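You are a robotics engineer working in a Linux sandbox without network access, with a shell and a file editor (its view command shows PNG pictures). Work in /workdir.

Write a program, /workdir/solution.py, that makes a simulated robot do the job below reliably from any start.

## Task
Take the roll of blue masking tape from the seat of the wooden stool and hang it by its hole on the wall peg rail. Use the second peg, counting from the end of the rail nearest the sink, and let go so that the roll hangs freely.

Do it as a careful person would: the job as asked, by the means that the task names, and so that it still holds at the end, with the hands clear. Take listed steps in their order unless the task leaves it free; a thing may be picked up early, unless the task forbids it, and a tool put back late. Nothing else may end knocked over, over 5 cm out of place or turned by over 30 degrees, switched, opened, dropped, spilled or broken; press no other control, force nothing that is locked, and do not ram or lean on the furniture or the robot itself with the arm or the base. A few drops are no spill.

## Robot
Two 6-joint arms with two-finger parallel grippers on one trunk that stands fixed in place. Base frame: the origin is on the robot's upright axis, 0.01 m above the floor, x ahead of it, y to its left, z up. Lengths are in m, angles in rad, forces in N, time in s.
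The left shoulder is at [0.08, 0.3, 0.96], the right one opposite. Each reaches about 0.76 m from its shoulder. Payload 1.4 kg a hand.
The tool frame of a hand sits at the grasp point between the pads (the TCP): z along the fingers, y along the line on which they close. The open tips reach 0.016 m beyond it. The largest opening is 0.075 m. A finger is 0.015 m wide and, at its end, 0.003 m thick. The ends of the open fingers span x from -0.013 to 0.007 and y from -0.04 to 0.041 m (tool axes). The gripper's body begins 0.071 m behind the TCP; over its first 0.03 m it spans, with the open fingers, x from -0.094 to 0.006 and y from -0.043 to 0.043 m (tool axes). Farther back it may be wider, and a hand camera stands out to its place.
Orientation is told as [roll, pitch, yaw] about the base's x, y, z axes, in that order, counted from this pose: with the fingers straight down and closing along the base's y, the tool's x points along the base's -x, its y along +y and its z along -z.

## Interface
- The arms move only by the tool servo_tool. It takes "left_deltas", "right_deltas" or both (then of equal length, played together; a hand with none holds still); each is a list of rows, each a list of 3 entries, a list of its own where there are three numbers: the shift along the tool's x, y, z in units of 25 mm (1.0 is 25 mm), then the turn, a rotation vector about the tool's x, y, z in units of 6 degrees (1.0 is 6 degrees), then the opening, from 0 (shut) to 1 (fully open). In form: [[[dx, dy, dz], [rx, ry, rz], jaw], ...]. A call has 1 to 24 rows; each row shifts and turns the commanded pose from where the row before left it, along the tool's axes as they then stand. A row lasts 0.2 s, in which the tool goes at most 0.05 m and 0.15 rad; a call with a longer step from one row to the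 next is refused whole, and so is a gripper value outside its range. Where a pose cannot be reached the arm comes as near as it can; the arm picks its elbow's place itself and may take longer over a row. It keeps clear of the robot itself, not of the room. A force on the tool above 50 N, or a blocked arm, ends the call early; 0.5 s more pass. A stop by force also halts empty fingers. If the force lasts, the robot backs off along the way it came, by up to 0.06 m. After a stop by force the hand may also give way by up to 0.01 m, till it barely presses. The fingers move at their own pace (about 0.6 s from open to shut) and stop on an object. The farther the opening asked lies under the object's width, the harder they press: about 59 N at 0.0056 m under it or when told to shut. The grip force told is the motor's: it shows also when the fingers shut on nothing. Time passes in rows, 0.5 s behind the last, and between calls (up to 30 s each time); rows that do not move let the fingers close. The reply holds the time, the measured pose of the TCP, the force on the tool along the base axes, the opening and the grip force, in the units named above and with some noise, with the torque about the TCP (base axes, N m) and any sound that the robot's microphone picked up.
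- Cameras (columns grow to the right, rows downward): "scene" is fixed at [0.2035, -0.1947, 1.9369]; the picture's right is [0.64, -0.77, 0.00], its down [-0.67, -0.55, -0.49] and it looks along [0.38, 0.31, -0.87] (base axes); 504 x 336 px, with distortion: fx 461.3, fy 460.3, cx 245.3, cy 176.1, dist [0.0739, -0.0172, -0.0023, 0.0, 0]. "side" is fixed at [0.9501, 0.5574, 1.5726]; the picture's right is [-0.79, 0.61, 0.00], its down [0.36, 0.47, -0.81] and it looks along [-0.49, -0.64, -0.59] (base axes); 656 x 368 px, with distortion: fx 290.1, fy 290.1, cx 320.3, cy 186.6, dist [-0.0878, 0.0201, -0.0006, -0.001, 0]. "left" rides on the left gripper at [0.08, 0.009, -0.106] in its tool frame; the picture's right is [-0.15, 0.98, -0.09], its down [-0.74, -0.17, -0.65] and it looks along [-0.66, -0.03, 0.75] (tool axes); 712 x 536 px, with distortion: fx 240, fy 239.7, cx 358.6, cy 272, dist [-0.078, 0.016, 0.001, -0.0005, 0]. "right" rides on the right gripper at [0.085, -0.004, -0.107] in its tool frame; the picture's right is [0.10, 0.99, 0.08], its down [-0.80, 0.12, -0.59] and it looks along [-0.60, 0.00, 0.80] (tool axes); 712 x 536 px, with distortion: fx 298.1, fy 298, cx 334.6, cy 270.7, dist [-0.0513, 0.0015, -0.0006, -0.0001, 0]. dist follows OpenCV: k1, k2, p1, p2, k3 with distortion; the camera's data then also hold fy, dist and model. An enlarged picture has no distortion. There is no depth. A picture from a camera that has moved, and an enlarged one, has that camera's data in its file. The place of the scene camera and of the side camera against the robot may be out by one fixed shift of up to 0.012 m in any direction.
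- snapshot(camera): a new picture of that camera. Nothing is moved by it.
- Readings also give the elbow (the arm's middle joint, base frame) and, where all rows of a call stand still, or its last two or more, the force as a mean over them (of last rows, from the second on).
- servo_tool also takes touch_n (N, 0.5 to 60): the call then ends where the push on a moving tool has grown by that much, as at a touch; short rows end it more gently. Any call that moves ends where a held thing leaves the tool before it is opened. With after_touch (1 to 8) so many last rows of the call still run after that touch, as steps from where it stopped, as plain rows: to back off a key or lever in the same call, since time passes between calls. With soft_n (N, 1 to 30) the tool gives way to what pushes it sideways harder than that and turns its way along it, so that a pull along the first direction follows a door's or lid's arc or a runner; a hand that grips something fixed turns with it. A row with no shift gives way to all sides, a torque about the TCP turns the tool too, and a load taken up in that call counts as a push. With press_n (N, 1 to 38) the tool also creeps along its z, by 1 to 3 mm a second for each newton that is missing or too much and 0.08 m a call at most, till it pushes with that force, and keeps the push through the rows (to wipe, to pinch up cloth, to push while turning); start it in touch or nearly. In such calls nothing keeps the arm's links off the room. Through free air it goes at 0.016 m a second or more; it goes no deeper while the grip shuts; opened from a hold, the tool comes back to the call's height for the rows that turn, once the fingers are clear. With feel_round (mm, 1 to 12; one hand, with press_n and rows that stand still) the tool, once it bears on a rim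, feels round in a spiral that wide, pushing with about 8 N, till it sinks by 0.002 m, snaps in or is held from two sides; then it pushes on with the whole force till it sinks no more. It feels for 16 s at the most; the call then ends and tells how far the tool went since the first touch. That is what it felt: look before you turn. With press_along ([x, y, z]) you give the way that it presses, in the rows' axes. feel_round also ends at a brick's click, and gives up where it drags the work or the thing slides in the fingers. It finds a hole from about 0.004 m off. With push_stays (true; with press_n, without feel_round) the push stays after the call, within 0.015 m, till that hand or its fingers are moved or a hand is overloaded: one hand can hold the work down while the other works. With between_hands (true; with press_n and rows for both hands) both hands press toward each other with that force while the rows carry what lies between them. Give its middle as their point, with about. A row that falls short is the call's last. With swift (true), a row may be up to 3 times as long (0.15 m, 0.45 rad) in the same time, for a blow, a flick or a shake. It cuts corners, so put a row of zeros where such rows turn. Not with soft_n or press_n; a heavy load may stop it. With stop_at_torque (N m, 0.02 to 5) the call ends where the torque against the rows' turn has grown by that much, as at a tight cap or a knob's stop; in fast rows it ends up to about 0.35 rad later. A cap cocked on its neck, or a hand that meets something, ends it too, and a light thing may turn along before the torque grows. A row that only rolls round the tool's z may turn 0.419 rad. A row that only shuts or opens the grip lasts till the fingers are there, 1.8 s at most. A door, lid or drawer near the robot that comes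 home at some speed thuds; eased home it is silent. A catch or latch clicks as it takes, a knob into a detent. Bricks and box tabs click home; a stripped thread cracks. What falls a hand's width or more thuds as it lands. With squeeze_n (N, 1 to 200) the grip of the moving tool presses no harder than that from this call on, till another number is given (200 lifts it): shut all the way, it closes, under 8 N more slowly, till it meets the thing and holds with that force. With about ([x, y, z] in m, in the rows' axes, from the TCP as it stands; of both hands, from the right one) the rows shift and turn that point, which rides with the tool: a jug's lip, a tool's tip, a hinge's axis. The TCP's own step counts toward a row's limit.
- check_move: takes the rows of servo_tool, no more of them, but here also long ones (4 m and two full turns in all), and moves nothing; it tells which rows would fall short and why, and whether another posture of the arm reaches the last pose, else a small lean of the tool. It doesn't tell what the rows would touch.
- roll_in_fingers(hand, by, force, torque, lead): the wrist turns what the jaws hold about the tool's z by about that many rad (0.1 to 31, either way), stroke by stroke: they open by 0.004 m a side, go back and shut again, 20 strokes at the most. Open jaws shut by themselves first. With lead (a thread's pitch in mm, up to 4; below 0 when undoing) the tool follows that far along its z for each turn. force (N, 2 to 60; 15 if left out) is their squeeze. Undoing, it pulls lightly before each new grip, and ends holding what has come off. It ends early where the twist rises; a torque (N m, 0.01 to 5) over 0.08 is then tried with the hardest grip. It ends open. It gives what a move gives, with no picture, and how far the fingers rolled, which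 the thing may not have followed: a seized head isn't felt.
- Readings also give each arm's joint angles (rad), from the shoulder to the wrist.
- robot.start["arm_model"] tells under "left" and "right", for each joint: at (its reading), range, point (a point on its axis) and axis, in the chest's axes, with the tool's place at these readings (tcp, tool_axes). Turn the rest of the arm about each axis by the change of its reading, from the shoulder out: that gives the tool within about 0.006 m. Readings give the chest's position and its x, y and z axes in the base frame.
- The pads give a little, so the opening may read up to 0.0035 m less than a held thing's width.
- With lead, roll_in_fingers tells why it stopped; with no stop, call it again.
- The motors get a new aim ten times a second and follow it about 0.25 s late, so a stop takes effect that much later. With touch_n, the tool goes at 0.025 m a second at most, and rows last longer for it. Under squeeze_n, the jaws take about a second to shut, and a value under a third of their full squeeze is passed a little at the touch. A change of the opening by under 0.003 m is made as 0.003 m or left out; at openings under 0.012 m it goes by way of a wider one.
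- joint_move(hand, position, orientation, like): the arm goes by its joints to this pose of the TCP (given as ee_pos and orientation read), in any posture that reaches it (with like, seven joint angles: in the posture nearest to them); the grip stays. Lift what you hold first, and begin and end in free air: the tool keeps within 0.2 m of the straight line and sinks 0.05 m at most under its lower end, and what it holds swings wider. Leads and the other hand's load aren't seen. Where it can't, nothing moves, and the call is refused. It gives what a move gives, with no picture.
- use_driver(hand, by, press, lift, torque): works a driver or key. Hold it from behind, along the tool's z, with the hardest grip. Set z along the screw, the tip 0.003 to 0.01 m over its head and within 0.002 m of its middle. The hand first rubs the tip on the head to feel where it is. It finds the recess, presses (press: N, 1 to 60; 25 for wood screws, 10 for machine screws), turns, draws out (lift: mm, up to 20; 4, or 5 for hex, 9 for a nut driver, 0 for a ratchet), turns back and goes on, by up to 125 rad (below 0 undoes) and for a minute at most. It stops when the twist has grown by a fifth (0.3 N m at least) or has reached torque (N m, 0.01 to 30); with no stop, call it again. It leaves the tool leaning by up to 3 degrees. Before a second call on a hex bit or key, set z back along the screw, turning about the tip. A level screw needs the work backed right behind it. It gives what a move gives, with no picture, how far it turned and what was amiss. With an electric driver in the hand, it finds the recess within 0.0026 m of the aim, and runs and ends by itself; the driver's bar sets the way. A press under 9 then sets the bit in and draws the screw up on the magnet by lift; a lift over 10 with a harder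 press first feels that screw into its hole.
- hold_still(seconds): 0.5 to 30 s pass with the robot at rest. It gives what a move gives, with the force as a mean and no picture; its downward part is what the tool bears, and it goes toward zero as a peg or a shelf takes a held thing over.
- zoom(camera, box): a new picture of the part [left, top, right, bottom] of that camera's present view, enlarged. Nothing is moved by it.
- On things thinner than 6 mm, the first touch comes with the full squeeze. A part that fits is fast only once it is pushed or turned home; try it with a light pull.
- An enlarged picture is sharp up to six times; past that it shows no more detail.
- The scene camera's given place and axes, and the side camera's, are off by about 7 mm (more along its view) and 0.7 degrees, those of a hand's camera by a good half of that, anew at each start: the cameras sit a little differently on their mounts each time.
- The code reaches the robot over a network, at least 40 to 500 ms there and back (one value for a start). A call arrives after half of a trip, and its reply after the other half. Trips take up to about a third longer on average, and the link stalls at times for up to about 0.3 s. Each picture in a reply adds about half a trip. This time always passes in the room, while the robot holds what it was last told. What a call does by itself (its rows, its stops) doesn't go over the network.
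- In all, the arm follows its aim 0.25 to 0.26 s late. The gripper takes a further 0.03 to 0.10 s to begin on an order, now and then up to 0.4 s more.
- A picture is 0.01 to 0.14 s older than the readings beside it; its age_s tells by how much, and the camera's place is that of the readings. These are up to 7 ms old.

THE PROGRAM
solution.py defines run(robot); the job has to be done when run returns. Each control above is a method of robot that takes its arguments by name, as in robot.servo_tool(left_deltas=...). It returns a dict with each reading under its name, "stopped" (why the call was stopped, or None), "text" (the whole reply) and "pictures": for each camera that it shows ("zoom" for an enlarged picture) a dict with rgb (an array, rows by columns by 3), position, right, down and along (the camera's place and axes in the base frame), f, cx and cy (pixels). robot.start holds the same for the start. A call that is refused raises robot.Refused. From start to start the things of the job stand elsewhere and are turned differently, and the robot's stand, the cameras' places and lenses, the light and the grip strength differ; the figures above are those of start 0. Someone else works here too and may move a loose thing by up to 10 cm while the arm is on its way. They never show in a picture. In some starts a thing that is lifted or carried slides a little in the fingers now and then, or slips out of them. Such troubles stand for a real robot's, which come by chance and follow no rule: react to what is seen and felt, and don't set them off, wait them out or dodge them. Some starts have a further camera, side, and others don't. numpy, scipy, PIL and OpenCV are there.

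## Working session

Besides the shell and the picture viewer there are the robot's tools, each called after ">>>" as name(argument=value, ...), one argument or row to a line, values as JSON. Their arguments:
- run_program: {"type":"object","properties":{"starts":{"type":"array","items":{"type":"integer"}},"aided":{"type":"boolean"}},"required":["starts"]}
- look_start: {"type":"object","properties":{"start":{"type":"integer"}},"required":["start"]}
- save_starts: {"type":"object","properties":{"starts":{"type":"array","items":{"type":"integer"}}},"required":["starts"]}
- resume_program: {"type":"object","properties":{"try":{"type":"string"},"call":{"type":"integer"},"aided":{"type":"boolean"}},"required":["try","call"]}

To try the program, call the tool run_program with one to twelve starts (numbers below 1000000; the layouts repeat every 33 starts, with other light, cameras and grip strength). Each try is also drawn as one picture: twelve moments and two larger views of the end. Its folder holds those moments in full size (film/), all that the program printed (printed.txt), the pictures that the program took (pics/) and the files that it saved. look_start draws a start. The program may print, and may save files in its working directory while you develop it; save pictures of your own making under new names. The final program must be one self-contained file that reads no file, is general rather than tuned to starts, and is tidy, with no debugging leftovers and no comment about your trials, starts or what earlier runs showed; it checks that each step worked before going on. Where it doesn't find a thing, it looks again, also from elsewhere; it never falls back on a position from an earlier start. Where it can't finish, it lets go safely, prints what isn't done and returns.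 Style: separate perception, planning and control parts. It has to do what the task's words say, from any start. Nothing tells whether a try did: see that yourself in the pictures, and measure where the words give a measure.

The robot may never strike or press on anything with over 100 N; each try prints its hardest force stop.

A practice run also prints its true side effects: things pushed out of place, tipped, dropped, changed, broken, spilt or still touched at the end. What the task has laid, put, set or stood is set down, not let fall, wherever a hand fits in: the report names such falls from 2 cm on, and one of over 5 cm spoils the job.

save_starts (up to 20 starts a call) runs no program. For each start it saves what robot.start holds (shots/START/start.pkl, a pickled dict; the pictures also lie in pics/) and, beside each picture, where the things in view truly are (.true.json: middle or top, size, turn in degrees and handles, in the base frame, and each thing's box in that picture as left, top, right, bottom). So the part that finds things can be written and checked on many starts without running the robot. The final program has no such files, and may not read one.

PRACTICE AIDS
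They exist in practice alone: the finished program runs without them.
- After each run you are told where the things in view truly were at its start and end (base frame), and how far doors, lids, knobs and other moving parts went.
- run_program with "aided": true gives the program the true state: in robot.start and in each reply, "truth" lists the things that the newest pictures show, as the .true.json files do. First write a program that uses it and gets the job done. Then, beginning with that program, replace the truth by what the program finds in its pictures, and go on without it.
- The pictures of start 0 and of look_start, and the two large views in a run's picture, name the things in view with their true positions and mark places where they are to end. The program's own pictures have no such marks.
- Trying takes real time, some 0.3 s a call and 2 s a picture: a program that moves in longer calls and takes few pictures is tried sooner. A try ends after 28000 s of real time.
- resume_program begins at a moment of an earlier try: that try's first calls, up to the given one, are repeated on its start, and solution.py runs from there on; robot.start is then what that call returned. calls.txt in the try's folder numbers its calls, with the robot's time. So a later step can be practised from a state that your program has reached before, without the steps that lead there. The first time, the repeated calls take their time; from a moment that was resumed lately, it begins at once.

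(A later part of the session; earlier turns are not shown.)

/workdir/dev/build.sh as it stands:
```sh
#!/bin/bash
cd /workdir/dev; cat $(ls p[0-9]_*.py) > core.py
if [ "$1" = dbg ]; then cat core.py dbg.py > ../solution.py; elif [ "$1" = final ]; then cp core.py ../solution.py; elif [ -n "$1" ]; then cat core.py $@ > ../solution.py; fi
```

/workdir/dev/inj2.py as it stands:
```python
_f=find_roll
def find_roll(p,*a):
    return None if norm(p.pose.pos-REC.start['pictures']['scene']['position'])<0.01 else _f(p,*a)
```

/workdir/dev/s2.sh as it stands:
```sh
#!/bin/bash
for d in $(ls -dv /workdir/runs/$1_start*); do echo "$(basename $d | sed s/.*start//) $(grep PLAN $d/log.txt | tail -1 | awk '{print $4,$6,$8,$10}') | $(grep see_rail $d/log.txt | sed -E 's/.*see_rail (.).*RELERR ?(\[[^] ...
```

```bash
cd /workdir/dev && ./s2.sh 022 | cut -c1-260; grep -h INJECT ../runs/022_*/log.txt; ./build.sh dbg.py inj2.py
```

```text
131 left -8.0 1.0 0.4 | T[-135 -5 -1] T[-133 -4 -1] T[-1 -4 -2] T[0 -3 -1] T[0 -3 0] T[0 -4 0] T[0 -6 0] T[-1 -5 0]  | 0.73 0.68 0.78 0.87 0.92 0.9 0.77 0.77 | far 8 | 0.28 0.04 0.82 1.28 
     27 40s TROUBLE in hang the pegs had been miscounted
132 left 8.0 1.0 0.18 | T[-122 -7 0] T[-122 -5 2] T[-1 -5 1] T[-1 -3 1] T[-1 -3 0] T[-1 -3 0] T[0 -3 1] T[0 -2 1]  | 0.84 0.59 0.75 0.84 0.98 0.84 0.8 0.8 | far 8 | 0.51 0.06 0.4 0.98 
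     27 46s TROUBLE in hang the pegs had been miscounted
133 right -32.0 -1.0 1.16 | T[-130 -6 0] T[2 -4 0] T[0 -4 0] T[1 -4 0] T[1 -4 1] T[2 -4 1] T[1 -3 0]  | 0.86 0.87 0.93 0.92 0.81 0.86 0.9 | far 7 | 0.7 0.43 0.69 
     21 29s TROUBLE in hang the pegs had been miscounted
139 left -8.0 1.0 0.55 | T[136 -2 5] T[-1 -6 1] T[3 0 3] T[2 2 3] T[1 -1 1] T[2 -2 2] T[1 -3 1]  | 0.61 0.81 0.94 0.97 0.71 0.7 0.84 | far 7 | 0.8 0.75 1.02 
     24 34s TROUBLE in hang the pegs had been miscounted
144  |  | | far 0 | 0.03 
     3 0s TROUBLE in plan_pick the peg is out of reach
     3 0s TROUBLE in fetch the peg is out of reach
     5 0s TROUBLE in plan_pick the peg is out of reach
     5 0s TROUBLE in fetch the peg is out of reach
     7 0s TROUBLE in plan_pick the peg is out of reach
     7 0s TROUBLE in fetch the peg is out of reach
     9 0s TROUBLE in plan_pick the peg is out of reach
     9 0s TROUBLE in fetch the peg is out of reach
     11 0s TROUBLE in plan_pick the peg is out of reach
     11 0s TROUBLE in fetch the peg is out of reach
     13 0s TROUBLE in plan_pick the peg is out of reach
     13 0s TROUBLE in fetch the peg is out of reach
     15 0s TROUBLE in plan_pick the peg is out of reach
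     15 0s TROUBLE in fetch the peg is out of reach
     17 0s TROUBLE in plan_pick the peg is out of reach
     17 0s TROUBLE in fetch the peg is out of reach
152 left 8.0 1.0 0.17 | T[-116 -6 0] T[-117 -2 -2] F[-116 -7 -4] T[-118 -6 -1] T[-1 -7 -1] T[0 -4 1] T[1 -5 1] T[-1 -4 1] T[0 -3 1]  | 0.87 0.7 0.48 0.82 0.82 0.9 0.89 0.73 0.71 | far 10 | 0.0 0.0 0.02 0.16 0.28 
     34 63s TROUBLE in hang the pegs had been miscounted
154  |  | | far 0 | 0.54 
     3 0s TROUBLE in plan_pick the peg is out of reach
     3 0s TROUBLE in fetch the peg is out of reach
     5 0s TROUBLE in plan_pick the peg is out of reach
     5 0s TROUBLE in fetch the peg is out of reach
     7 0s TROUBLE in plan_pick the peg is out of reach
     7 0s TROUBLE in fetch the peg is out of reach
     9 0s TROUBLE in plan_pick the peg is out of reach
     9 0s TROUBLE in fetch the peg is out of reach
     11 0s TROUBLE in plan_pick the peg is out of reach
     11 0s TROUBLE in fetch the peg is out of reach
     13 0s TROUBLE in plan_pick the peg is out of reach
     13 0s TROUBLE in fetch the peg is out of reach
     15 0s TROUBLE in plan_pick the peg is out of reach
     15 0s TROUBLE in fetch the peg is out of reach
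     17 0s TROUBLE in plan_pick the peg is out of reach
     17 0s TROUBLE in fetch the peg is out of reach
159 left 40.1 -1.0 5.71 |  | | far 0 | 0.19 
     9 13s PLAN right lean 40.1 side 1.0 cost 6.37 spot [ 0.514 -0.067  0.785]
     13 31s PLAN left lean 40.1 side -1.0 cost 5.71 spot [0.471 0.007 0.785]
     30 65s TROUBLE in fetch the grip is too shallow
     34 68s TROUBLE in plan_pick the roll is out of reach
     34 68s TROUBLE in fetch the roll is out of reach
     36 68s TROUBLE in plan_pick the roll is out of reach
     36 68s TROUBLE in fetch the roll is out of reach
     38 68s TROUBLE in plan_pick the roll is out of reach
     38 68s TROUBLE in fetch the roll is out of reach
     40 68s TROUBLE in plan_pick the roll is out of reach
     40 68s TROUBLE in fetch the roll is out of reach
     42 68s TROUBLE in plan_pick the roll is out of reach
     42 68s TROUBLE in fetch the roll is out of reach
     44 68s TROUBLE in plan_pick the roll is out of reach
     44 68s TROUBLE in fetch the roll is out of reach
1 0s INJECT miscount 1
1 0s INJECT miscount 1
1 0s INJECT miscount 1
1 0s INJECT miscount -1
1 0s INJECT miscount -1
1 0s INJECT miscount 1
1 0s INJECT miscount -1
1 0s INJECT miscount 1
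```

>>> run_program(
  starts=[6,7,8,16,22,24,31,39,41,64],
  aided=true,
)

```text
start 6: the program ran to its end; ended at 98 s after 58 calls; force stops 0; side effects: none; picture: runs/023_start6/film.png
truly, at the start (base frame, m): masking tape middle [0.591, 0.149, 0.727], turned 87.0 degrees; second peg rail hook top [0.615, -0.062, 1.271], turned -134.0 degrees; bar stool middle [0.515, 0.124, 0.356], turned 138.0 degrees
truly, at the end (base frame, m): masking tape middle [0.605, -0.053, 1.234], turned 58.0 degrees; second peg rail hook top [0.615, -0.062, 1.271], turned -134.0 degrees
A step failed: the roll is no longer where it was.
The roll hangs on the second peg.

start 7: the program ran to its end; ended at 109 s after 62 calls; force stops 0; side effects: none; picture: runs/023_start7/film.png
truly, at the start (base frame, m): masking tape middle [0.471, 0.508, 0.809], turned 132.0 degrees; second peg rail hook top [0.625, 0.387, 1.41], turned -90.0 degrees; bar stool middle [0.405, 0.471, 0.399], turned 175.0 degrees; cotton rag middle [0.174, 1.076, 0.98], its own corners [[0.039, 1.206, 0.98], [0.042, 0.95, 0.98], [0.3, 0.951, 0.98], [0.298, 1.206, 0.98]], 100% lying open; storage jar middle [0.357, 1.032, 1.033], turned -59.0 degrees
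truly, at the end (base frame, m): masking tape middle [0.62, 0.388, 1.367], turned 77.0 degrees; second peg rail hook top [0.625, 0.387, 1.41], turned -90.0 degrees
A step failed: the roll is no longer where it was.
The roll hangs on the second peg.

start 8: the program ran to its end; ended at 95 s after 48 calls; force stops 0; side effects: none; picture: runs/023_start8/film.png
truly, at the start (base frame, m): masking tape middle [0.588, 0.079, 0.704], turned 9.0 degrees; second peg rail hook top [0.629, -0.007, 1.232], turned -133.0 degrees; bar stool middle [0.549, 0.146, 0.344], turned 137.0 degrees
truly, at the end (base frame, m): masking tape middle [0.644, -0.02, 1.192], turned 47.0 degrees; second peg rail hook top [0.629, -0.007, 1.232], turned -133.0 degrees
The roll hangs on the second peg.

start 16: the program ran to its end; ended at 104 s after 48 calls; force stops 0; side effects: none; picture: runs/023_start16/film.png
truly, at the start (base frame, m): masking tape middle [0.586, -0.091, 0.803], turned -22.0 degrees; second peg rail hook top [0.661, -0.341, 1.403], turned -136.0 degrees; bar stool middle [0.551, -0.133, 0.394], turned 134.0 degrees
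truly, at the end (base frame, m): masking tape middle [0.672, -0.353, 1.358], turned 36.0 degrees; second peg rail hook top [0.661, -0.341, 1.403], turned -136.0 degrees
The roll hangs on the second peg.

start 22: the program ran to its end; ended at 91 s after 53 calls; force stops 0; side effects: none; picture: runs/023_start22/film.png
truly, at the start (base frame, m): masking tape middle [0.545, -0.237, 0.815], turned -56.0 degrees; second peg rail hook top [0.661, -0.528, 1.419], turned -141.0 degrees; bar stool middle [0.579, -0.31, 0.402], turned 130.0 degrees
truly, at the end (base frame, m): masking tape middle [0.653, -0.518, 1.378], turned -124.0 degrees; second peg rail hook top [0.661, -0.528, 1.419], turned -141.0 degrees
The roll hangs on the second peg.

start 24: the program ran to its end; ended at 91 s after 56 calls; force stops 0; side effects: none; picture: runs/023_start24/film.png
truly, at the start (base frame, m): masking tape middle [0.582, -0.223, 0.809], turned -17.0 degrees; second peg rail hook top [0.542, -0.529, 1.415], turned -179.0 degrees; bar stool middle [0.605, -0.318, 0.395], turned 92.0 degrees
truly, at the end (base frame, m): masking tape middle [0.541, -0.529, 1.371], turned 8.0 degrees; second peg rail hook top [0.542, -0.529, 1.415], turned -179.0 degrees
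A step failed: the roll is no longer where it was.
The roll hangs on the second peg.

start 31: the program ran to its end; ended at 105 s after 53 calls; force stops 0; side effects: none; picture: runs/023_start31/film.png
truly, at the start (base frame, m): masking tape middle [0.2, -0.688, 0.81], turned 36.0 degrees; second peg rail hook top [0.004, -0.708, 1.413], turned 131.0 degrees
truly, at the end (base frame, m): masking tape middle [0.003, -0.71, 1.37], turned -29.0 degrees; second peg rail hook top [0.004, -0.708, 1.413], turned 131.0 degrees
The roll hangs on the second peg.

start 39: the program ran to its end; ended at 157 s after 84 calls; force stops 0; side effects: none; picture: runs/023_start39/film.png
truly, at the start (base frame, m): masking tape middle [0.591, 0.149, 0.727], turned 87.0 degrees; second peg rail hook top [0.615, -0.062, 1.271], turned -134.0 degrees; bar stool middle [0.515, 0.124, 0.356], turned 138.0 degrees
truly, at the end (base frame, m): masking tape middle [0.614, -0.062, 1.233], turned 46.0 degrees; second peg rail hook top [0.615, -0.062, 1.271], turned -134.0 degrees
A step failed: the roll is no longer where it was.
A step failed: the peg is not seen through the roll's hole.
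The roll hangs on the second peg.

start 41: the program ran to its end; ended at 89 s after 46 calls; force stops 0; side effects: none; picture: runs/023_start41/film.png
truly, at the start (base frame, m): masking tape middle [0.588, 0.08, 0.704], turned 9.0 degrees; second peg rail hook top [0.629, -0.007, 1.232], turned -133.0 degrees; bar stool middle [0.549, 0.146, 0.344], turned 137.0 degrees
truly, at the end (base frame, m): masking tape middle [0.635, -0.013, 1.192], turned 47.0 degrees; second peg rail hook top [0.629, -0.007, 1.232], turned -133.0 degrees
The roll hangs on the second peg.

start 64: the program ran to its end; ended at 95 s after 48 calls; force stops 0; side effects: none; picture: runs/023_start64/film.png
truly, at the start (base frame, m): masking tape middle [0.2, -0.688, 0.81], turned 36.0 degrees; second peg rail hook top [0.004, -0.708, 1.413], turned 131.0 degrees
truly, at the end (base frame, m): masking tape middle [-0.01, -0.722, 1.367], turned -43.0 degrees; second peg rail hook top [0.004, -0.708, 1.413], turned 131.0 degrees
The roll hangs on the second peg.
```

```bash
cd /workdir/dev && ls && cat build.sh && wc -l p*.py && cat p5_job.py
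```

```text
a.png
ba.py
ba2.py
build.sh
common.py
core.py
dbg.py
ed.py
exp1.py
exp2.py
exp3.py
f0.txt
f12.txt
feas.py
geo.py
inj1.py
inj2.py
kin.py
left0.png
left1.png
left2.png
old
p0_geo.py
p1_perc.py
p3_plan.py
p4_ctl.py
p5_job.py
rec.py
right0.png
right1.png
right2.png
s2.sh
scene0.png
scene1.png
scene2.png
sheet.py
side0.png
side1.png
side2.png
summ.sh
t_far.py
t_inj.py
t_mount.py
t_plan.py
t_rail.py
t_roll.py
t_see.py
v_aim.py
v_end.py
v_rail.py
v_reg.py
v_run.py
v_see.py
v_tr.py
x_board.py
x_fing.py
x_reach.py
#!/bin/bash
cd /workdir/dev; cat $(ls p[0-9]_*.py) > core.py
if [ "$1" = dbg ]; then cat core.py dbg.py > ../solution.py; elif [ "$1" = final ]; then cp core.py ../solution.py; elif [ -n "$1" ]; then cat core.py $@ > ../solution.py; fi
  123 p0_geo.py
  512 p1_perc.py
  403 p3_plan.py
  171 p4_ctl.py
  284 p5_job.py
 1493 total
# ----------------------------------------------------------------------------------------------
# The job
# ----------------------------------------------------------------------------------------------

ATTEMPTS = 8

# The shift and turn by which the wrist may be out: unseen, after a long move and after a short one.
GREAT_DOUBT, FAIR_DOUBT, SMALL_DOUBT = (0.013, 0.07), (0.007, 0.04), (0.004, 0.025)

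# How much each place on the rail matters at each look, from the place before the first peg on.
RAIL_LOOKS = ([1, 1, 1, 1, 0.5], [2, 2, 1, 0.3], [0, 0.5, 1, 0.5, 0.5, 0.5, 1, 1], [1, 1, 2, 1])


class Job:
    """The steps of the job. Each of them raises Trouble where its check fails."""

    def __init__(self, robot):
        self.link = Link(robot)
        self.hands = {side: Hand(self.link, side) for side in ("left", "right")}
        self.arms = [hand.arm for hand in self.hands.values()]
        self.rail, self.rail_camera, self.rail_pictures = self.find_rail()
        self.radius = ROLL_RADIUS * self.rail.scale
        self.picks = rate_grips(self.arms, self.rail, self.radius)
        self.seat = None
        self.seat_height = SEAT_HEIGHT * self.rail.scale
        self.tried_peg = False

    # Moving about

    def holder(self):
        return next((hand for hand in self.hands.values() if hand.grip), None)

    def other(self, hand):
        return next(other for other in self.hands.values() if other is not hand)

    def room_for(self, hand):
        return Room(self.rail, self.seat_height).with_balls(*self.other(hand).balls())

    def make_way(self, hand, middles, radii):
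        """Draw an arm back from these balls, if it is near them."""
        if gap_between((middles, radii), hand.balls()).min() < 0.05:
            room = self.room_for(hand)
            hand.travel(room, out_of_the_way(hand.arm, room.with_balls(middles, radii), hand.shape))

    def bring(self, hand, *poses):
        """Bring a hand to the first pose, with the other arm clear of its way and of all poses."""
        arm = hand.arm
        goals = [arm.inverse(pose) for pose in poses]
        way = plan_path(arm, Room(self.rail, self.seat_height), hand.shape, hand.joints, goals[0])
        self.make_way(self.other(hand), *arm.balls(np.vstack([way, goals]), hand.shape))
        hand.travel(self.room_for(hand), goals[0])

    # Finding things

    def find_rail(self):
        for camera, picture in self.link.survey():
            line = find_peg_line(picture)
            if line:
                return count_pegs(line, [picture])[0], camera, [picture]
        raise Trouble("the peg rail was not found")

    def may_lie_on_seat(self, roll):
        return (abs(roll.centre[2] - roll.half_width - self.seat_height) < 0.1
                and norm(roll.centre[:2]) < 1.1)

    def search_roll(self):
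        """The roll on the seat, from any camera; the arms step aside if none shows it."""
        like = Roll(np.array([0.5, 0.0, self.seat_height]), -Z, self.radius)
        for _ in range(3):
            for camera in [*self.link.fixed_cameras, *self.hands]:
                fixed = camera in self.link.fixed_cameras
                picture = self.link.picture(camera)
                roll = find_roll(picture, like, 0.01 if fixed else 0.07, self.may_lie_on_seat)
                if roll and fixed:
                    close_up = self.link.close_up(camera, roll.centre, 3 * self.radius)
                    roll = find_roll(close_up, roll, 0.01, self.may_lie_on_seat)
                if roll:
                    if self.seat is None:
                        self.seat = find_seat(picture, roll.centre - roll.half_width * Z,
                                              SEAT_RADIUS, self.rail.scale)
                    return roll
            eye = self.link.fixed_cameras["scene"].pose.pos
            for hand in self.hands.values():
                sight_line = np.linspace(eye, hand.pose.pos, 12)
                self.make_way(hand, sight_line[None], np.full(12, 0.06))
        raise Trouble("the roll is not to be seen on the stool")

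    def see_lying_roll(self, hand, expected):
        roll = find_roll(hand.look(), replace(expected, axis=-Z), 0.07, self.may_lie_on_seat)
        if roll:
            self.seat_height = roll.centre[2] - roll.half_width
        return roll

    def see_grip(self, hand, expected):
        """How the roll lies between the fingers, and the picture with both marked as in the way."""
        picture, like = hand.look(), expected.roll.carried_by(hand.pose)
        roll = find_roll(picture, like, 0.3, lambda roll: roll.distance_to(like) < 0.05)
        if not roll:
            raise PoorGrip("the roll is not to be seen between the fingers")
        grip = expected.holding(roll.carried_by(hand.pose.inverse()))
        picture.hide([hand.pose.point(solid) for solid in hand_solids(hand.width, grip.roll)])
        return grip, picture

    def see_rail(self, hand, doubt, least):
        """Measure the grip, and the hand's pose against the rail if it shows at least that well.

        Gives the picture of the hand's camera if it does.
        """
        hand.grip, picture = self.see_grip(hand, hand.grip)
        estimate, like = hand.estimate(doubt), hand.grip.roll.carried_by(hand.pose)
        afar = self.link.close_up(self.rail_camera, like.centre, 2.5 * self.radius)
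        seen = find_roll(afar, like, 0.15, lambda roll: roll.distance_to(like) < 0.1)
        if seen:
            estimate = locate_by_roll(estimate, hand.grip.roll, seen, afar.pose.pos)
            hand.arm.error = estimate.error
        estimate = locate_by_rail(estimate, picture, hand.camera, self.rail)
        picture = picture.taken_from(estimate.tool @ hand.camera)
        if self.rail.match(picture) < least:
            return None
        hand.arm.error = estimate.error
        return picture

    def roll_hangs(self):
        """Whether the roll, held by no hand, is seen on the peg once it has had time to settle."""
        if not self.tried_peg or self.holder():
            return False
        self.link.call("hold_still", seconds=2)
        middle = self.rail.on_peg(TARGET_PEG, HANG_DEPTHS[0]) - 0.55 * self.radius * Z
        like = Roll(middle, self.rail.pose.axes[:, 1], self.radius)
        pictures = itertools.chain(
            (self.link.close_up(camera, middle, 0.15) for camera in self.link.fixed_cameras),
            (hand.look() for hand in self.hands.values()))
        return any(find_roll(picture, like, 0.2, lambda roll: roll.distance_to(like) < 0.05)
                   for picture in pictures)

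    # Taking the roll

    def approach(self):
        """Bring a hand over the roll. Gives the pick and the roll as that hand sees it."""
        roll = None
        for _ in range(5):
            expected = roll or self.search_roll()
            pick = plan_pick(self.picks, self.arms, self.rail, expected, self.seat)
            hand, grasp = self.hands[pick.arm.side], pick.grip.tool_on(expected, pick.heading)
            hand.jaw = GRASP_OPENING
            self.bring(hand, lookout_over(grasp), grasp)
            roll = self.see_lying_roll(hand, expected)
            if roll and roll.distance_to(expected) < 0.035:
                costs = grasp_costs(pick.arm, self.rail, pick.grip, roll, np.array([pick.heading]))
                if np.isfinite(costs[0]):
                    return pick, roll
        raise Trouble("no hand got a good look at the roll")

    def grasp(self, hand, pick, roll):
        """Lower the fingers over the roll's wall and shut them."""
        for _ in range(3):
            hand.move_to(pick.grip.tool_on(roll, pick.heading).shifted(HOVER * Z), 0.005)
            expected, roll = roll, self.see_lying_roll(hand, roll)
            if not roll or roll.distance_to(expected) > 0.025:
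                raise Trouble("the roll is no longer where it was")
            if roll.distance_to(expected) < 0.008:
                break
        hand.advance(pick.grip.tool_on(roll, pick.heading))
        if self.see_grip(hand, pick.grip)[0].roll.distance_to(pick.grip.roll) > 0.01:
            raise Trouble("the fingers did not get over the roll's wall")
        hand.shut()
        try:
            if hand.width < EMPTY_WIDTH:
                raise Trouble("the fingers shut on nothing")
            hand.grip = self.see_grip(hand, pick.grip)[0]
            if hand.grip.depth < 0.6 * pick.grip.depth:
                raise Trouble("the grip is too shallow")
        except Trouble:
            hand.open(GRASP_OPENING)
            raise

    def set_down(self, hand, spots):
        """Lay the held roll on the seat, at the handiest of these spots, and draw back."""
        hand.arm.error = np.zeros(6)
        flat = Roll((self.seat_height + hand.grip.roll.half_width) * Z, -Z, self.radius)
        place = plan_placing(hand.arm, self.rail, hand.grip, hand.pose,
                             [flat.lying_at(spot) for spot in spots])
        self.bring(hand, place.shifted(HOVER * Z), place)
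        hand.lower(place)
        if not hand.is_at(place, 0.02):
            raise Trouble("the roll did not come down on the seat")
        hand.way_back.insert(0, lookout_over(place))
        hand.open(GRASP_OPENING)
        hand.withdraw()

    def fetch(self):
        """Lift the roll with a hand and a grip that can hang it."""
        for _ in range(4):
            pick, roll = self.approach()
            hand = self.hands[pick.arm.side]
            self.grasp(hand, pick, roll)
            hand.withdraw()
            hand.grip = self.see_grip(hand, hand.grip)[0]
            if hand.grip.depth < 0.4 * pick.grip.depth:
                self.set_down(hand, [hand.pose.point(hand.grip.frame.pos)])
            elif pick.spot is not None:
                self.set_down(hand, [pick.spot])
            else:
                return hand
        raise Trouble("no hand got a grip that can hang the roll")

    # Hanging it

    def find_peg(self, hand):
        """Look at the rail with the hand's camera till its place and the count of pegs are sure."""
        for wanted in RAIL_LOOKS:
            hand.grip, picture = self.see_grip(hand, hand.grip)
            route = self.choose_hanging(hand).route(self.rail, hand.grip)
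            self.bring(hand, plan_viewpoint(hand.arm, self.rail, hand.grip, picture, hand.camera,
                                            route[0], wanted), *route)
            picture = self.see_rail(hand, GREAT_DOUBT, 0.5)
            if picture:
                self.rail_pictures.append(picture)
                rail, margin = count_pegs(self.rail, self.rail_pictures)
                if margin > 0.05 and norm(rail.pose.pos - self.rail.pose.pos) > 0.01:
                    self.rail, self.picks = rail, rate_grips(self.arms, rail, self.radius)
                    raise Trouble("the pegs had been miscounted")
                if margin > 0.2:
                    return
        raise Trouble("the hand's camera does not show where the rail begins")

    def choose_hanging(self, hand):
        hanging, cost = plan_hanging(hand.arm, self.rail, hand.grip)
        if np.isinf(cost):
            raise PoorGrip("the peg is out of reach with this grip")
        return hanging

    def hang(self, hand):
        """Thread the roll over the peg, looking before each move, lower it and let go."""
        self.find_peg(hand)
        hanging = self.choose_hanging(hand)
        self.bring(hand, *hanging.route(self.rail, hand.grip))
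        self.tried_peg = True
        for stage, move in enumerate([hand.advance] * 3 + [hand.lower]):
            self.see_rail(hand, SMALL_DOUBT if stage else FAIR_DOUBT, 0.45)
            goal = hanging.route(self.rail, hand.grip)[stage]
            move(goal)
            if stage < 2 and not hand.is_at(goal, 0.01):
                raise Trouble("the roll did not go over the knob")
        picture = self.see_rail(hand, SMALL_DOUBT, 0.3)
        if not picture or not self.rail.passes_through(hand.grip.roll.carried_by(hand.pose)):
            raise Trouble("the peg is not seen through the roll's hole")
        hand.way_back = [hand.pose.shifted(hanging.way_out(hand.grip))]
        hand.open(RELEASE_OPENING)
        hand.withdraw()

    # The whole of it

    def recover(self, let_go):
        """Get the hands out of tight places and, if asked, the roll back on the seat."""
        for _ in range(3):
            try:
                for hand in self.hands.values():
                    hand.withdraw()
                    if hand.grip and let_go:
                        self.set_down(hand, spots_on_seat(self.seat, self.rail.scale))
                return
            except Trouble as trouble:
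                print(f"While drawing back, {trouble}.")

    def do(self):
        for _ in range(ATTEMPTS):
            try:
                self.hang(self.holder() or self.fetch())
            except Trouble as trouble:
                print(f"A step failed: {trouble}.")
                self.recover(let_go=isinstance(trouble, PoorGrip))
            if self.roll_hangs():
                return
        self.recover(let_go=True)
        raise Trouble("no attempt left it there")


def run(robot):
    try:
        Job(robot).do()
        print("The roll hangs on the second peg.")
    except Trouble as trouble:
        print(f"Not done: the roll does not hang on the second peg, as {trouble}.")
```

```bash
cd /workdir/dev && cat p0_geo.py p3_plan.py
```

```text
"""Hang the roll of blue masking tape from the stool on the second peg of the wall rail.

The fixed cameras give the rail and the roll roughly. One hand pinches the roll's wall, with one
finger in the hole, and its own camera guides it both onto the roll and over the peg.
"""
from dataclasses import dataclass, replace
from typing import Callable
import copy
import itertools

import cv2
import numpy as np
from scipy import ndimage
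from scipy.spatial.distance import cdist
from scipy.spatial.transform import Rotation

X, Y, Z = np.eye(3)
CHANCE = np.random.default_rng(0)

# Shapes at scale 1; the scale of the workplace is measured in the pictures.
# Rail axes: x along the rail away from the sink, which is built in to the left of someone who
# faces the rail; y into the wall; z up. The origin is where the first peg leaves the board.
PEG_COUNT = 6
TARGET_PEG = 1
PEG_PITCH = 0.1264
PEG_HEIGHT = 1.305
PEG_AXIS = np.array([0.0, -np.cos(0.12), np.sin(0.12)])
SHAFT_RADIUS = 0.007
KNOB_AT = 0.074
KNOB_RADIUS = 0.0118
BOARD_DEPTH = 0.0175
BOARD_BOTTOM, BOARD_TOP = -0.05, 0.04
BOARD_OVERHANG = 0.061
SEAT_RADIUS = 0.163
SEAT_HEIGHT = 0.743
ROLL_RADIUS = 0.0561
SCALE_RANGE = (0.86, 1.14)

# The roll's other measures, as shares of its outer radius.
CORE_SHARE = 0.72
HOLE_SHARE = 0.68
HALF_WIDTH_SHARE = 0.223

# The end of the finger on the +y side, in tool axes with the jaws shut: its slanting edge, its
# tip and its straight edge.
FINGER = np.array([[-0.0322, -0.0003, -0.025], [-0.0054, -0.0003, 0.013], [-0.001, 0.0, 0.016],
                   [0.004, 0.0, 0.016], [0.0075, 0.0015, 0.013], [0.0085, 0.0094, -0.025]])


class Trouble(Exception):
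    """A step did not work."""


class PoorGrip(Trouble):
    """The roll has to be set down and taken anew."""


# ----------------------------------------------------------------------------------------------
# Geometry
# ----------------------------------------------------------------------------------------------

def norm(v):
    return np.linalg.norm(v, axis=-1)


def unit(v):
    return v / np.maximum(norm(v), 1e-12)[..., None]


def circle(count):
    angles = np.arange(count) * 2 * np.pi / count
    return np.c_[np.cos(angles), np.sin(angles), np.zeros(count)]


def turn(vector):
    """Rotation matrices of rotation vectors."""
    vector = np.array(vector, float)
    return Rotation.from_rotvec(vector.reshape(-1, 3)).as_matrix().reshape(vector.shape + (3,))


def turn_vector(matrix):
    return Rotation.from_matrix(matrix).as_rotvec()


def turn_between(a, b):
    """The least turn that takes direction a to direction b."""
    normal = np.cross(a, b)
    axis = unit(normal) if norm(normal) > 1e-9 else unit(np.cross(a, [1, 2, 3]))
    return turn(np.arctan2(norm(normal), a @ b) * axis)


@dataclass(frozen=True)
class Pose:
    """A frame, or a stack of frames: origin and axes (as columns) in the parent frame."""
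    pos: np.ndarray
    axes: np.ndarray

    def __matmul__(self, other):
        return Pose(self.point(other.pos), self.axes @ other.axes)

    def __getitem__(self, index):
        return Pose(self.pos[index], self.axes[index])

    def point(self, local):
        return self.pos + (self.axes @ np.asarray(local)[..., None])[..., 0]

    def local(self, point):
        return (point - self.pos) @ self.axes

    def inverse(self):
        return Pose(-self.pos @ self.axes, self.axes.T)

    def shifted(self, shift):
        return Pose(self.pos + shift, self.axes)

    def nudged(self, step):
        """Shifted by step[:3] and turned about its own origin by step[3:], in parent axes."""
        return Pose(self.pos + step[:3], turn(step[3:]) @ self.axes)

    def step_to(self, other):
        return np.r_[other.pos - self.pos, turn_vector(other.axes @ self.axes.T)]


# ----------------------------------------------------------------------------------------------
# Planning
# ----------------------------------------------------------------------------------------------

FULL_OPENING = 0.075
GRASP_OPENING = 0.062
RELEASE_OPENING = 0.05
TIP_GAP = 0.003                       # fingertips above the seat at the grasp
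WIDEST_PINCH = 0.04                   # a wider part of the flat finger would wedge in the hole
HOVER = 0.045                         # the hand above its grasp, for the last look
HANG_DEPTHS = (0.034, 0.042, 0.05)    # the roll's middle, along the peg from the board
HEADINGS = np.radians(np.arange(0, 360, 6))
DETOUR_COST = 1.5                     # of first moving the roll to another part of the seat
FACE_DOWN = np.diag([-1.0, 1.0, -1.0])
FACE_WALL = np.array([-Z, -X, Y]).T


def angle_about(axis, a, b):
    """The turn about the axis that brings direction a nearest to direction b."""
    return np.arctan2(np.cross(a, b) @ axis, np.sum(a * b, -1) - (a @ axis) * (b @ axis))


def spun(axis, angle, v):
    """Vectors turned about one axis by as many angles."""
    angle, along = angle[..., None], np.multiply.outer(v @ axis, axis)
    return along + np.cos(angle) * (v - along) + np.sin(angle) * np.cross(axis, v)


def shortfall(value, least, ample):
    """A cost that is 0 where the value is ample, rises to 1 at the least and is infinite below."""
    return np.where(value > least, np.clip((ample - value) / (ample - least), 0, 1) ** 2, np.inf)


def hand_balls(opening, roll=None):
    """Balls (x, y, z, radius) in tool axes that cover the hand and the roll that it holds."""
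    balls = [[x, y, -0.087, 0.02] for x in (-0.078, -0.044, -0.01) for y in (-0.028, 0.028)]
    balls += [[-0.044, 0, -0.125, 0.036], [0.085, 0, -0.11, 0.025], [0.04, 0, -0.115, 0.012]]
    for side in -1, 1:
        for heel in -0.03, -0.06:
            balls += list(np.linspace([-0.004, side * (opening / 2 + 0.003), 0.006, 0.006],
                                      [heel, side * (opening / 2 + 0.02), -0.055, 0.021], 4))
    if roll:
        balls += [[*point, 1.2 * roll.half_width] for point in roll.ring(0.83, 10)]
    return np.array(balls)


class Arm:
    """Kinematics of one arm; all methods take and give stacks.

    error is the shift and turn by which the wrist is seen to lie off its reading.
    """

    def __init__(self, start, side):
        model = start["arm_model"][side]
        chest = Pose(np.array(start["chest position"]), np.array(start["chest axes"]).T)
        self.real_joints = norm(np.array(model["axis"])) > 0.5
        self.at = np.array(model["at"])[self.real_joints]
        self.low, self.high = np.array(model["range"])[self.real_joints].T
        self.points = chest.point(np.array(model["point"])[self.real_joints])
        self.axes = unit(np.array(model["axis"])[self.real_joints] @ chest.axes.T)
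        self.tool = chest @ Pose(np.array(model["tcp"]),
                                 turn(turn_vector(np.transpose(model["tool_axes"]))))
        flange, roll_axis = self.points[5], self.axes[5]
        self.wrist = flange + (self.points[4] - flange) @ roll_axis * roll_axis
        self.upper, self.fore = np.diff(self.points[1:4], axis=0)
        self.straight = self.at[2] - angle_about(self.axes[1], self.upper, self.fore)
        self.low[2] = self.straight
        self.side = side
        self.error = np.zeros(6)

    def displaced(self, poses, error):
        """The tool's poses after the wrist is shifted and turned by the error."""
        wrist = poses.point(self.tool.local(self.wrist))
        twist = turn(error[3:])
        return Pose(wrist + error[:3] + (poses.pos - wrist) @ twist.T, twist @ poses.axes)

    def forward(self, joints):
        """The tool's poses, and a point on each joint's axis."""
        moved, points = Pose(np.zeros((len(joints), 3)), np.eye(3)), []
        for point, axis, angle in zip(self.points, self.axes, (joints - self.at).T):
            points.append(moved.point(point))
            axes = moved.axes @ turn(angle[:, None] * axis)
            moved = Pose(points[-1] - axes @ point, axes)
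        return self.displaced(moved @ self.tool, self.error), points

    def inverse(self, poses):
        """Joint angles for the tool's poses, elbow up; slack() tells whether they exist."""
        base, shoulder, _, forearm_end = self.points[:4]
        swing_axis, pitch_axis, _, _, yaw_axis, roll_axis = self.axes
        motion = self.displaced(poses, -self.error) @ self.tool.inverse()
        wrist = motion.point(self.wrist) - base
        swing = angle_about(swing_axis, self.wrist - base, wrist)
        wrist, pointing, sideways = (spun(swing_axis, -swing, v) for v in
                                     (wrist, motion.axes @ roll_axis, motion.axes @ yaw_axis))
        pitch = angle_about(pitch_axis, roll_axis, pointing)
        span = base + wrist + spun(pitch_axis, pitch, forearm_end - self.wrist) - shoulder
        upper, fore = self.upper, self.fore
        cosine = (norm(span) ** 2 - upper @ upper - fore @ fore) / (2 * norm(upper) * norm(fore))
        bend = np.arccos(np.clip(cosine, -1, 1)) + self.straight - self.at[2]
        lift = angle_about(pitch_axis, upper + spun(pitch_axis, bend, fore), span)
        yaw = angle_about(yaw_axis, roll_axis, spun(pitch_axis, -pitch, pointing))
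        sideways = spun(yaw_axis, -yaw, spun(pitch_axis, -pitch, sideways))
        joints = self.at + np.stack([swing, lift, bend, pitch - lift - bend, yaw,
                                     angle_about(roll_axis, yaw_axis, sideways)], -1)
        middle = (self.low + self.high) / 2
        return (joints - middle + np.pi) % (2 * np.pi) - np.pi + middle

    def slack(self, joints):
        """How far the nearest joint is from its end; a centimetre of spare reach counts as 0.1."""
        length = norm(self.upper) + norm(self.fore)
        spare = length * (1 - np.cos((joints[..., 2] - self.straight) / 2))
        return np.minimum(np.minimum(joints - self.low, self.high - joints).min(-1), 10 * spare)

    def balls(self, joints, hand):
        """Middles and radii of balls that cover the arm with the given hand."""
        tool, (_, shoulder, elbow, forearm_end, motor, _) = self.forward(joints)
        wrist = tool.point(self.tool.local(self.wrist))
        links = [*np.linspace(shoulder, elbow, 5)[1:], *np.linspace(elbow, forearm_end, 5)[1:],
                 wrist, wrist + 1.5 * (motor - wrist)]
        middles = np.hstack([np.stack(links, 1), tool[:, None].point(hand[:, :3])])
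        return middles, np.r_[np.full(len(links), 0.048), hand[:, 3]]


def box_distance(points, low, high):
    outside = np.maximum(np.array(low) - points, points - np.array(high))
    return norm(np.maximum(outside, 0)) + np.minimum(outside.max(axis=-1), 0)


def gap_between(balls, others):
    """The distance of each ball from the nearest of the others; both as middles and radii."""
    (middles, radii), (places, sizes) = balls, others
    gaps = (cdist(middles.reshape(-1, 3), places.reshape(-1, 3))
            - np.broadcast_to(sizes, places.shape[:-1]).ravel())
    return gaps.min(axis=1).reshape(middles.shape[:-1]) - radii


@dataclass(frozen=True)
class Room:
    """What an arm keeps clear of: also all below the seat and all past the rail's sink end."""
    rail: Rail
    seat_height: float = 0.0
    obstacles: tuple = ()

    def with_balls(self, middles, radii):
        return replace(self, obstacles=(*self.obstacles, (middles, radii)))

    def board_distance(self, points):
        local = self.rail.pose.local(points) / self.rail.scale
        board = box_distance(local, [-BOARD_OVERHANG, 0, BOARD_BOTTOM],
                             [PEG_COUNT * PEG_PITCH, 1, BOARD_TOP])
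        return self.rail.scale * np.minimum(board, BOARD_DEPTH - local[..., 1])

    def clearance(self, middles, radii):
        """The least distance between each set of balls and anything else."""
        local = self.rail.pose.local(middles) / self.rail.scale
        peg = np.clip(np.round(local[..., :1] / PEG_PITCH), 0, PEG_COUNT - 1)
        from_root = local - peg * PEG_PITCH * X
        from_peg = from_root - np.clip(from_root @ PEG_AXIS, 0, KNOB_AT)[..., None] * PEG_AXIS
        distances = [
            self.board_distance(middles),
            self.rail.scale * (norm(from_peg) - KNOB_RADIUS),
            self.rail.scale * box_distance(local, [-9, -0.75, -9], [-0.3, 9, 9]),
            middles[..., 2] - self.seat_height,
            box_distance(middles, [-0.15, -0.42, 0], [0.14, 0.42, 0.9]),  # trunk
            box_distance(middles, [-0.2, -0.12, 0], [0.06, 0.12, 1.7]),   # mast and head
        ]
        distances += [gap_between((middles, 0.02), balls) for balls in self.obstacles]
        return (np.min(distances, axis=0) - radii).min(axis=-1)


def plan_path(arm, room, hand, start, goal):
    """Joint angles along a short and clear way from start to goal."""
    def along(corners):
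        legs = [np.linspace(a, b, int(np.abs(b - a).max() / 0.04) + 2)[1:]
                for a, b in zip(corners, corners[1:])]
        return np.vstack([start, *legs])

    at_start, at_goal = room.clearance(*arm.balls(np.array([start, goal]), hand))
    if at_goal < 0:
        raise Trouble(f"the {arm.side} arm has no room at its goal")
    thirds = np.linspace(start, goal, 4)[1:3]
    noise = CHANCE.normal(size=(600, 1, 6)) + 0.6 * CHANCE.normal(size=(600, 2, 6))
    detours = np.clip(thirds + np.linspace(0, 0.7, 600)[:, None, None] * noise,
                      np.minimum(arm.low + 0.2, thirds), np.maximum(arm.high - 0.2, thirds))
    ways = sorted(([start, *via, goal] for via in detours),
                  key=lambda corners: norm(np.diff(corners, axis=0)).sum())
    for ample, allowance in (0.055, 0.003), (0.03, 0.008):
        for path in map(along, ways):
            near_ends = np.minimum(at_start + 0.04 * norm(path - start),
                                   at_goal + 0.04 * norm(path - goal))
            wanted = np.minimum(near_ends - allowance, ample)
            if np.all(room.clearance(*arm.balls(path, hand)) >= wanted):
                return path
    raise Trouble(f"the {arm.side} arm has no clear way")


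def out_of_the_way(arm, room, hand):
    """Joint angles near those that the arm began with, with ample room to everything."""
    noise = CHANCE.normal(size=(1200, 6)) * [1, 0.6, 0.6, 0.5, 0.2, 0.2]
    options = arm.at + np.linspace(0, 0.9, len(noise))[:, None] * noise
    options = options[arm.slack(options) >= min(arm.slack(arm.at), 0.15)]
    clear = room.clearance(*arm.balls(options, hand))
    return options[np.argmin(norm(options - arm.at) + 30 * np.maximum(0.07 - clear, 0))]


@dataclass(frozen=True)
class Grip:
    """How a hand holds the roll: the roll's frame in tool axes, with z away from the hand."""
    frame: Pose
    radius: float

    @classmethod
    def pinching(cls, radius, side, lean):
        """The wall between the pads, the hole to that side of them, the fingers leaning so far."""
        axes = turn(-lean * Y)
        half_width = HALF_WIDTH_SHARE * radius
        along, _, deep = (np.linspace(FINGER[:-1], FINGER[1:], 40).reshape(-1, 3) @ axes).T
        face = max(deep.max() + TIP_GAP - 2 * half_width,
                   deep[along < along[deep.argmax()] - WIDEST_PINCH].max(initial=-1))
        touching = along[deep > face]
        middle = [(touching.min() + touching.max()) / 2, side * radius * (1 + HOLE_SHARE) / 2,
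                  face + half_width]
        return cls(Pose(axes @ middle, axes), radius)

    @property
    def roll(self):
        return Roll(self.frame.pos, self.frame.axes[:, 2], self.radius)

    @property
    def depth(self):
        """How far the fingertips reach past the roll's near face."""
        return self.frame.local(FINGER)[:, 2].max() + self.roll.half_width

    def holding(self, roll):
        """This grip, corrected to where the roll is seen in tool axes."""
        axes = turn_between(self.frame.axes[:, 2], roll.axis) @ self.frame.axes
        return Grip(Pose(roll.centre, axes), roll.radius)

    def tool_on(self, roll, heading):
        """The tool's pose when it has this grip on the lying roll, from that heading."""
        axes = turn_between(-Z, roll.axis) @ turn(np.multiply.outer(heading, Z)) @ FACE_DOWN
        return Pose(roll.centre, axes) @ self.frame.inverse()


def lookout_over(grasp):
    """The pose above a grasp from which the hand's camera sees all of the roll."""
    return Pose(grasp.point([0.015, 0, -0.06]) + HOVER * Z, grasp.axes)


def grasp_costs(arm, rail, grip, roll, headings=HEADINGS):
    """How awkward it is to take or set down the roll with this grip, from each heading."""
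    poses = grip.tool_on(roll, headings)
    down, above = arm.inverse(poses), arm.inverse(lookout_over(poses))
    clear = Room(rail).clearance(*arm.balls(down, hand_balls(GRASP_OPENING)))
    slack = np.minimum(arm.slack(down), arm.slack(above))
    return 3 * shortfall(slack, 0.05, 0.45) + 2 * shortfall(clear, 0.01, 0.04)


@dataclass(frozen=True)
class Hanging:
    """A way, or a stack of ways, to hang the roll: the tool's axes and the place on the peg."""
    axes: np.ndarray
    depth: np.ndarray

    def __getitem__(self, index):
        return Hanging(self.axes[index], self.depth[index])

    def route(self, rail, grip):
        """Tool poses with the hole before the knob, round it, past it and down on the shaft."""
        into, upright = self.axes @ grip.roll.axis, rail.pose.axes[:, 2]
        up = unit(upright - (into @ upright)[..., None] * into)
        to_fingers = self.axes @ grip.frame.axes @ unit(grip.frame.local(FINGER[1]) * [1, 1, 0])
        knob, past, shaft = (rail.on_peg(TARGET_PEG, depth)
                             for depth in (KNOB_AT, self.depth + 0.005, self.depth))
        slant = np.abs(up @ rail.pose.axes @ PEG_AXIS)[..., None]
        play = HOLE_SHARE * grip.radius - SHAFT_RADIUS * rail.scale - slant * grip.roll.half_width
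        centres = (knob + 0.009 * to_fingers - 0.05 * into, knob + 0.009 * to_fingers,
                   past + 0.014 * to_fingers, shaft - play * up)
        return [Pose(centre - self.axes @ grip.frame.pos, self.axes) for centre in centres]

    def way_out(self, grip):
        """The shift that draws the opened fingers off the hanging roll."""
        return -0.1 * self.axes @ grip.roll.axis


def plan_hanging(arm, rail, grip):
    """The best way to hang the roll from this grip and its cost, infinite if there is none."""
    tilts = np.radians([(pitch, 0, yaw) for pitch in range(-7, 22, 7) for yaw in range(-21, 22, 7)])
    clock = turn(np.radians(np.arange(0, 360, 8))[:, None] * Z)
    axes = (rail.pose.axes @ turn(tilts)[:, None] @ FACE_WALL @ clock).reshape(-1, 3, 3)
    ways = Hanging(np.tile(axes @ grip.frame.axes.T, (len(HANG_DEPTHS), 1, 1)),
                   rail.scale * np.repeat(HANG_DEPTHS, len(axes))[:, None])
    slack = np.min([arm.slack(arm.inverse(poses)) for poses in ways.route(rail, grip)], axis=0)
    ways, slack = ways[slack > 0.005], slack[slack > 0.005]
    if not len(slack):
        return None, np.inf

    def clearance(poses, opening):
        return Room(rail).clearance(*arm.balls(arm.inverse(poses), hand_balls(opening)))

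    _, knob, past, rest = ways.route(rail, grip)
    wall = (1 - HOLE_SHARE) * grip.radius
    hand_clear = np.min([clearance(knob, wall), clearance(past, wall),
                         clearance(rest, RELEASE_OPENING)], axis=0)
    rim = grip.roll.ring(1.0, 16) + grip.roll.half_width * grip.roll.axis
    roll_clear = Room(rail).board_distance(rest[:, None].point(rim)).min(axis=1)
    askew = 1 + ways.axes @ grip.roll.axis @ rail.pose.axes @ PEG_AXIS
    fingers_high = 1 + ways.axes[:, 2] @ unit(FINGER[1] - grip.frame.pos)
    costs = (4 * shortfall(slack, 0, 0.35) + 2 * shortfall(hand_clear, 0, 0.02)
             + 2 * shortfall(roll_clear, 0, 0.016) + 12 * askew + fingers_high
             + 4 * shortfall(KNOB_AT - ways.depth[:, 0] / rail.scale, 0.01, 0.04))
    return ways[costs.argmin()], costs.min()


@dataclass(frozen=True)
class Pick:
    """A plan to take the roll: to hang it or, with a spot, to set it down there for another try."""
    arm: Arm
    grip: Grip
    cost: float
    spot: np.ndarray = None
    heading: float = None


def rate_grips(arms, rail, radius):
    """The grips with which the roll can be hung, each with the cost of that."""
    picks = []
    for arm, side, lean in itertools.product(arms, (1, -1), np.radians(np.arange(-32, 33, 8))):
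        grip = Grip.pinching(radius, side, lean)
        awkward = lean ** 2 + 12 * max(lean - 0.2, 0) ** 2
        picks.append(Pick(arm, grip, plan_hanging(arm, rail, grip)[1] + awkward))
    return [pick for pick in picks if np.isfinite(pick.cost)]


def cheapest_pick(picks, rail, roll):
    """The best of these picks for the roll as it lies, with its heading and whole cost."""
    def aimed(pick):
        costs = grasp_costs(pick.arm, rail, pick.grip, roll)
        return replace(pick, heading=HEADINGS[costs.argmin()], cost=pick.cost + costs.min())

    return min(map(aimed, picks), key=lambda pick: pick.cost)


def spots_on_seat(seat, scale):
    """Places well inside the seat's edge."""
    return seat + 0.5 * SEAT_RADIUS * scale * circle(12)


def plan_pick(picks, arms, rail, roll, seat):
    """The best of the picks, or one that first brings the roll into easier reach on the seat."""
    if not picks:
        raise Trouble("the peg is out of reach")
    best = cheapest_pick(picks, rail, roll)
    if best.cost > DETOUR_COST:
        detours = []
        for spot in spots_on_seat(seat, rail.scale):
            moved = roll.lying_at(spot)
            onward = DETOUR_COST + cheapest_pick(picks, rail, moved).cost
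            for arm, side, lean in itertools.product(arms, (1, -1), (0.0, 0.25, 0.5, 0.7)):
                grip = Grip.pinching(roll.radius, side, lean)
                cost = onward + 4 * lean ** 2 + grasp_costs(arm, rail, grip, moved).min()
                detours.append(Pick(arm, grip, cost, spot))
        best = cheapest_pick(picks + detours, rail, roll)
    if np.isinf(best.cost):
        raise Trouble("the roll is out of reach")
    return best


def plan_placing(arm, rail, grip, now, places):
    """The tool's pose that lays the held roll at the handiest place, with little turning."""
    options = []
    for roll in places:
        poses = grip.tool_on(roll, HEADINGS)
        costs = grasp_costs(arm, rail, grip, roll) + 0.3 * norm(turn_vector(poses.axes @ now.axes.T))
        options.append((costs.min(), poses[costs.argmin()]))
    cost, pose = min(options, key=lambda option: option[0])
    if np.isinf(cost):
        raise Trouble("the seat is out of reach with this grip")
    return pose


def plan_viewpoint(arm, rail, grip, picture, camera, front, wanted):
    """A pose near the one in front of the peg, from which the hand's camera sees the rail well.

    The picture tells what the hand and the roll hide, camera is its pose in tool axes, and
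    wanted weighs the places on the rail, beginning with the one before the first peg.
    """
    steps = CHANCE.uniform([-0.12, -0.14, -0.06, -0.2, -0.5, -0.6],
                           [0.08, -0.04, 0.04, 0.2, 0.5, 0.6], (600, 6))
    poses = Pose(front.pos + steps[:, :3] @ rail.pose.axes.T,
                 turn(steps[:, 3:] @ rail.pose.axes.T) @ front.axes)
    joints = arm.inverse(poses)
    clear = Room(rail).clearance(*arm.balls(joints, hand_balls(0.02, grip.roll)))
    costs = (0.5 * shortfall(arm.slack(joints), 0.03, 0.25) + shortfall(clear, 0.035, 0.065)
             + norm(steps * [2, 1, 2, 0.4, 0.4, 0.4]))
    for k in np.flatnonzero(np.isfinite(costs)):
        visible = rail.draw(picture.taken_from(poses[k] @ camera), range(-1, len(wanted) - 1))[2]
        costs[k] -= visible.reshape(len(wanted), -1).mean(axis=1) @ wanted
    if np.isinf(costs.min()):
        raise PoorGrip("the hand has no place from which to look at the rail")
    return poses[costs.argmin()]
```

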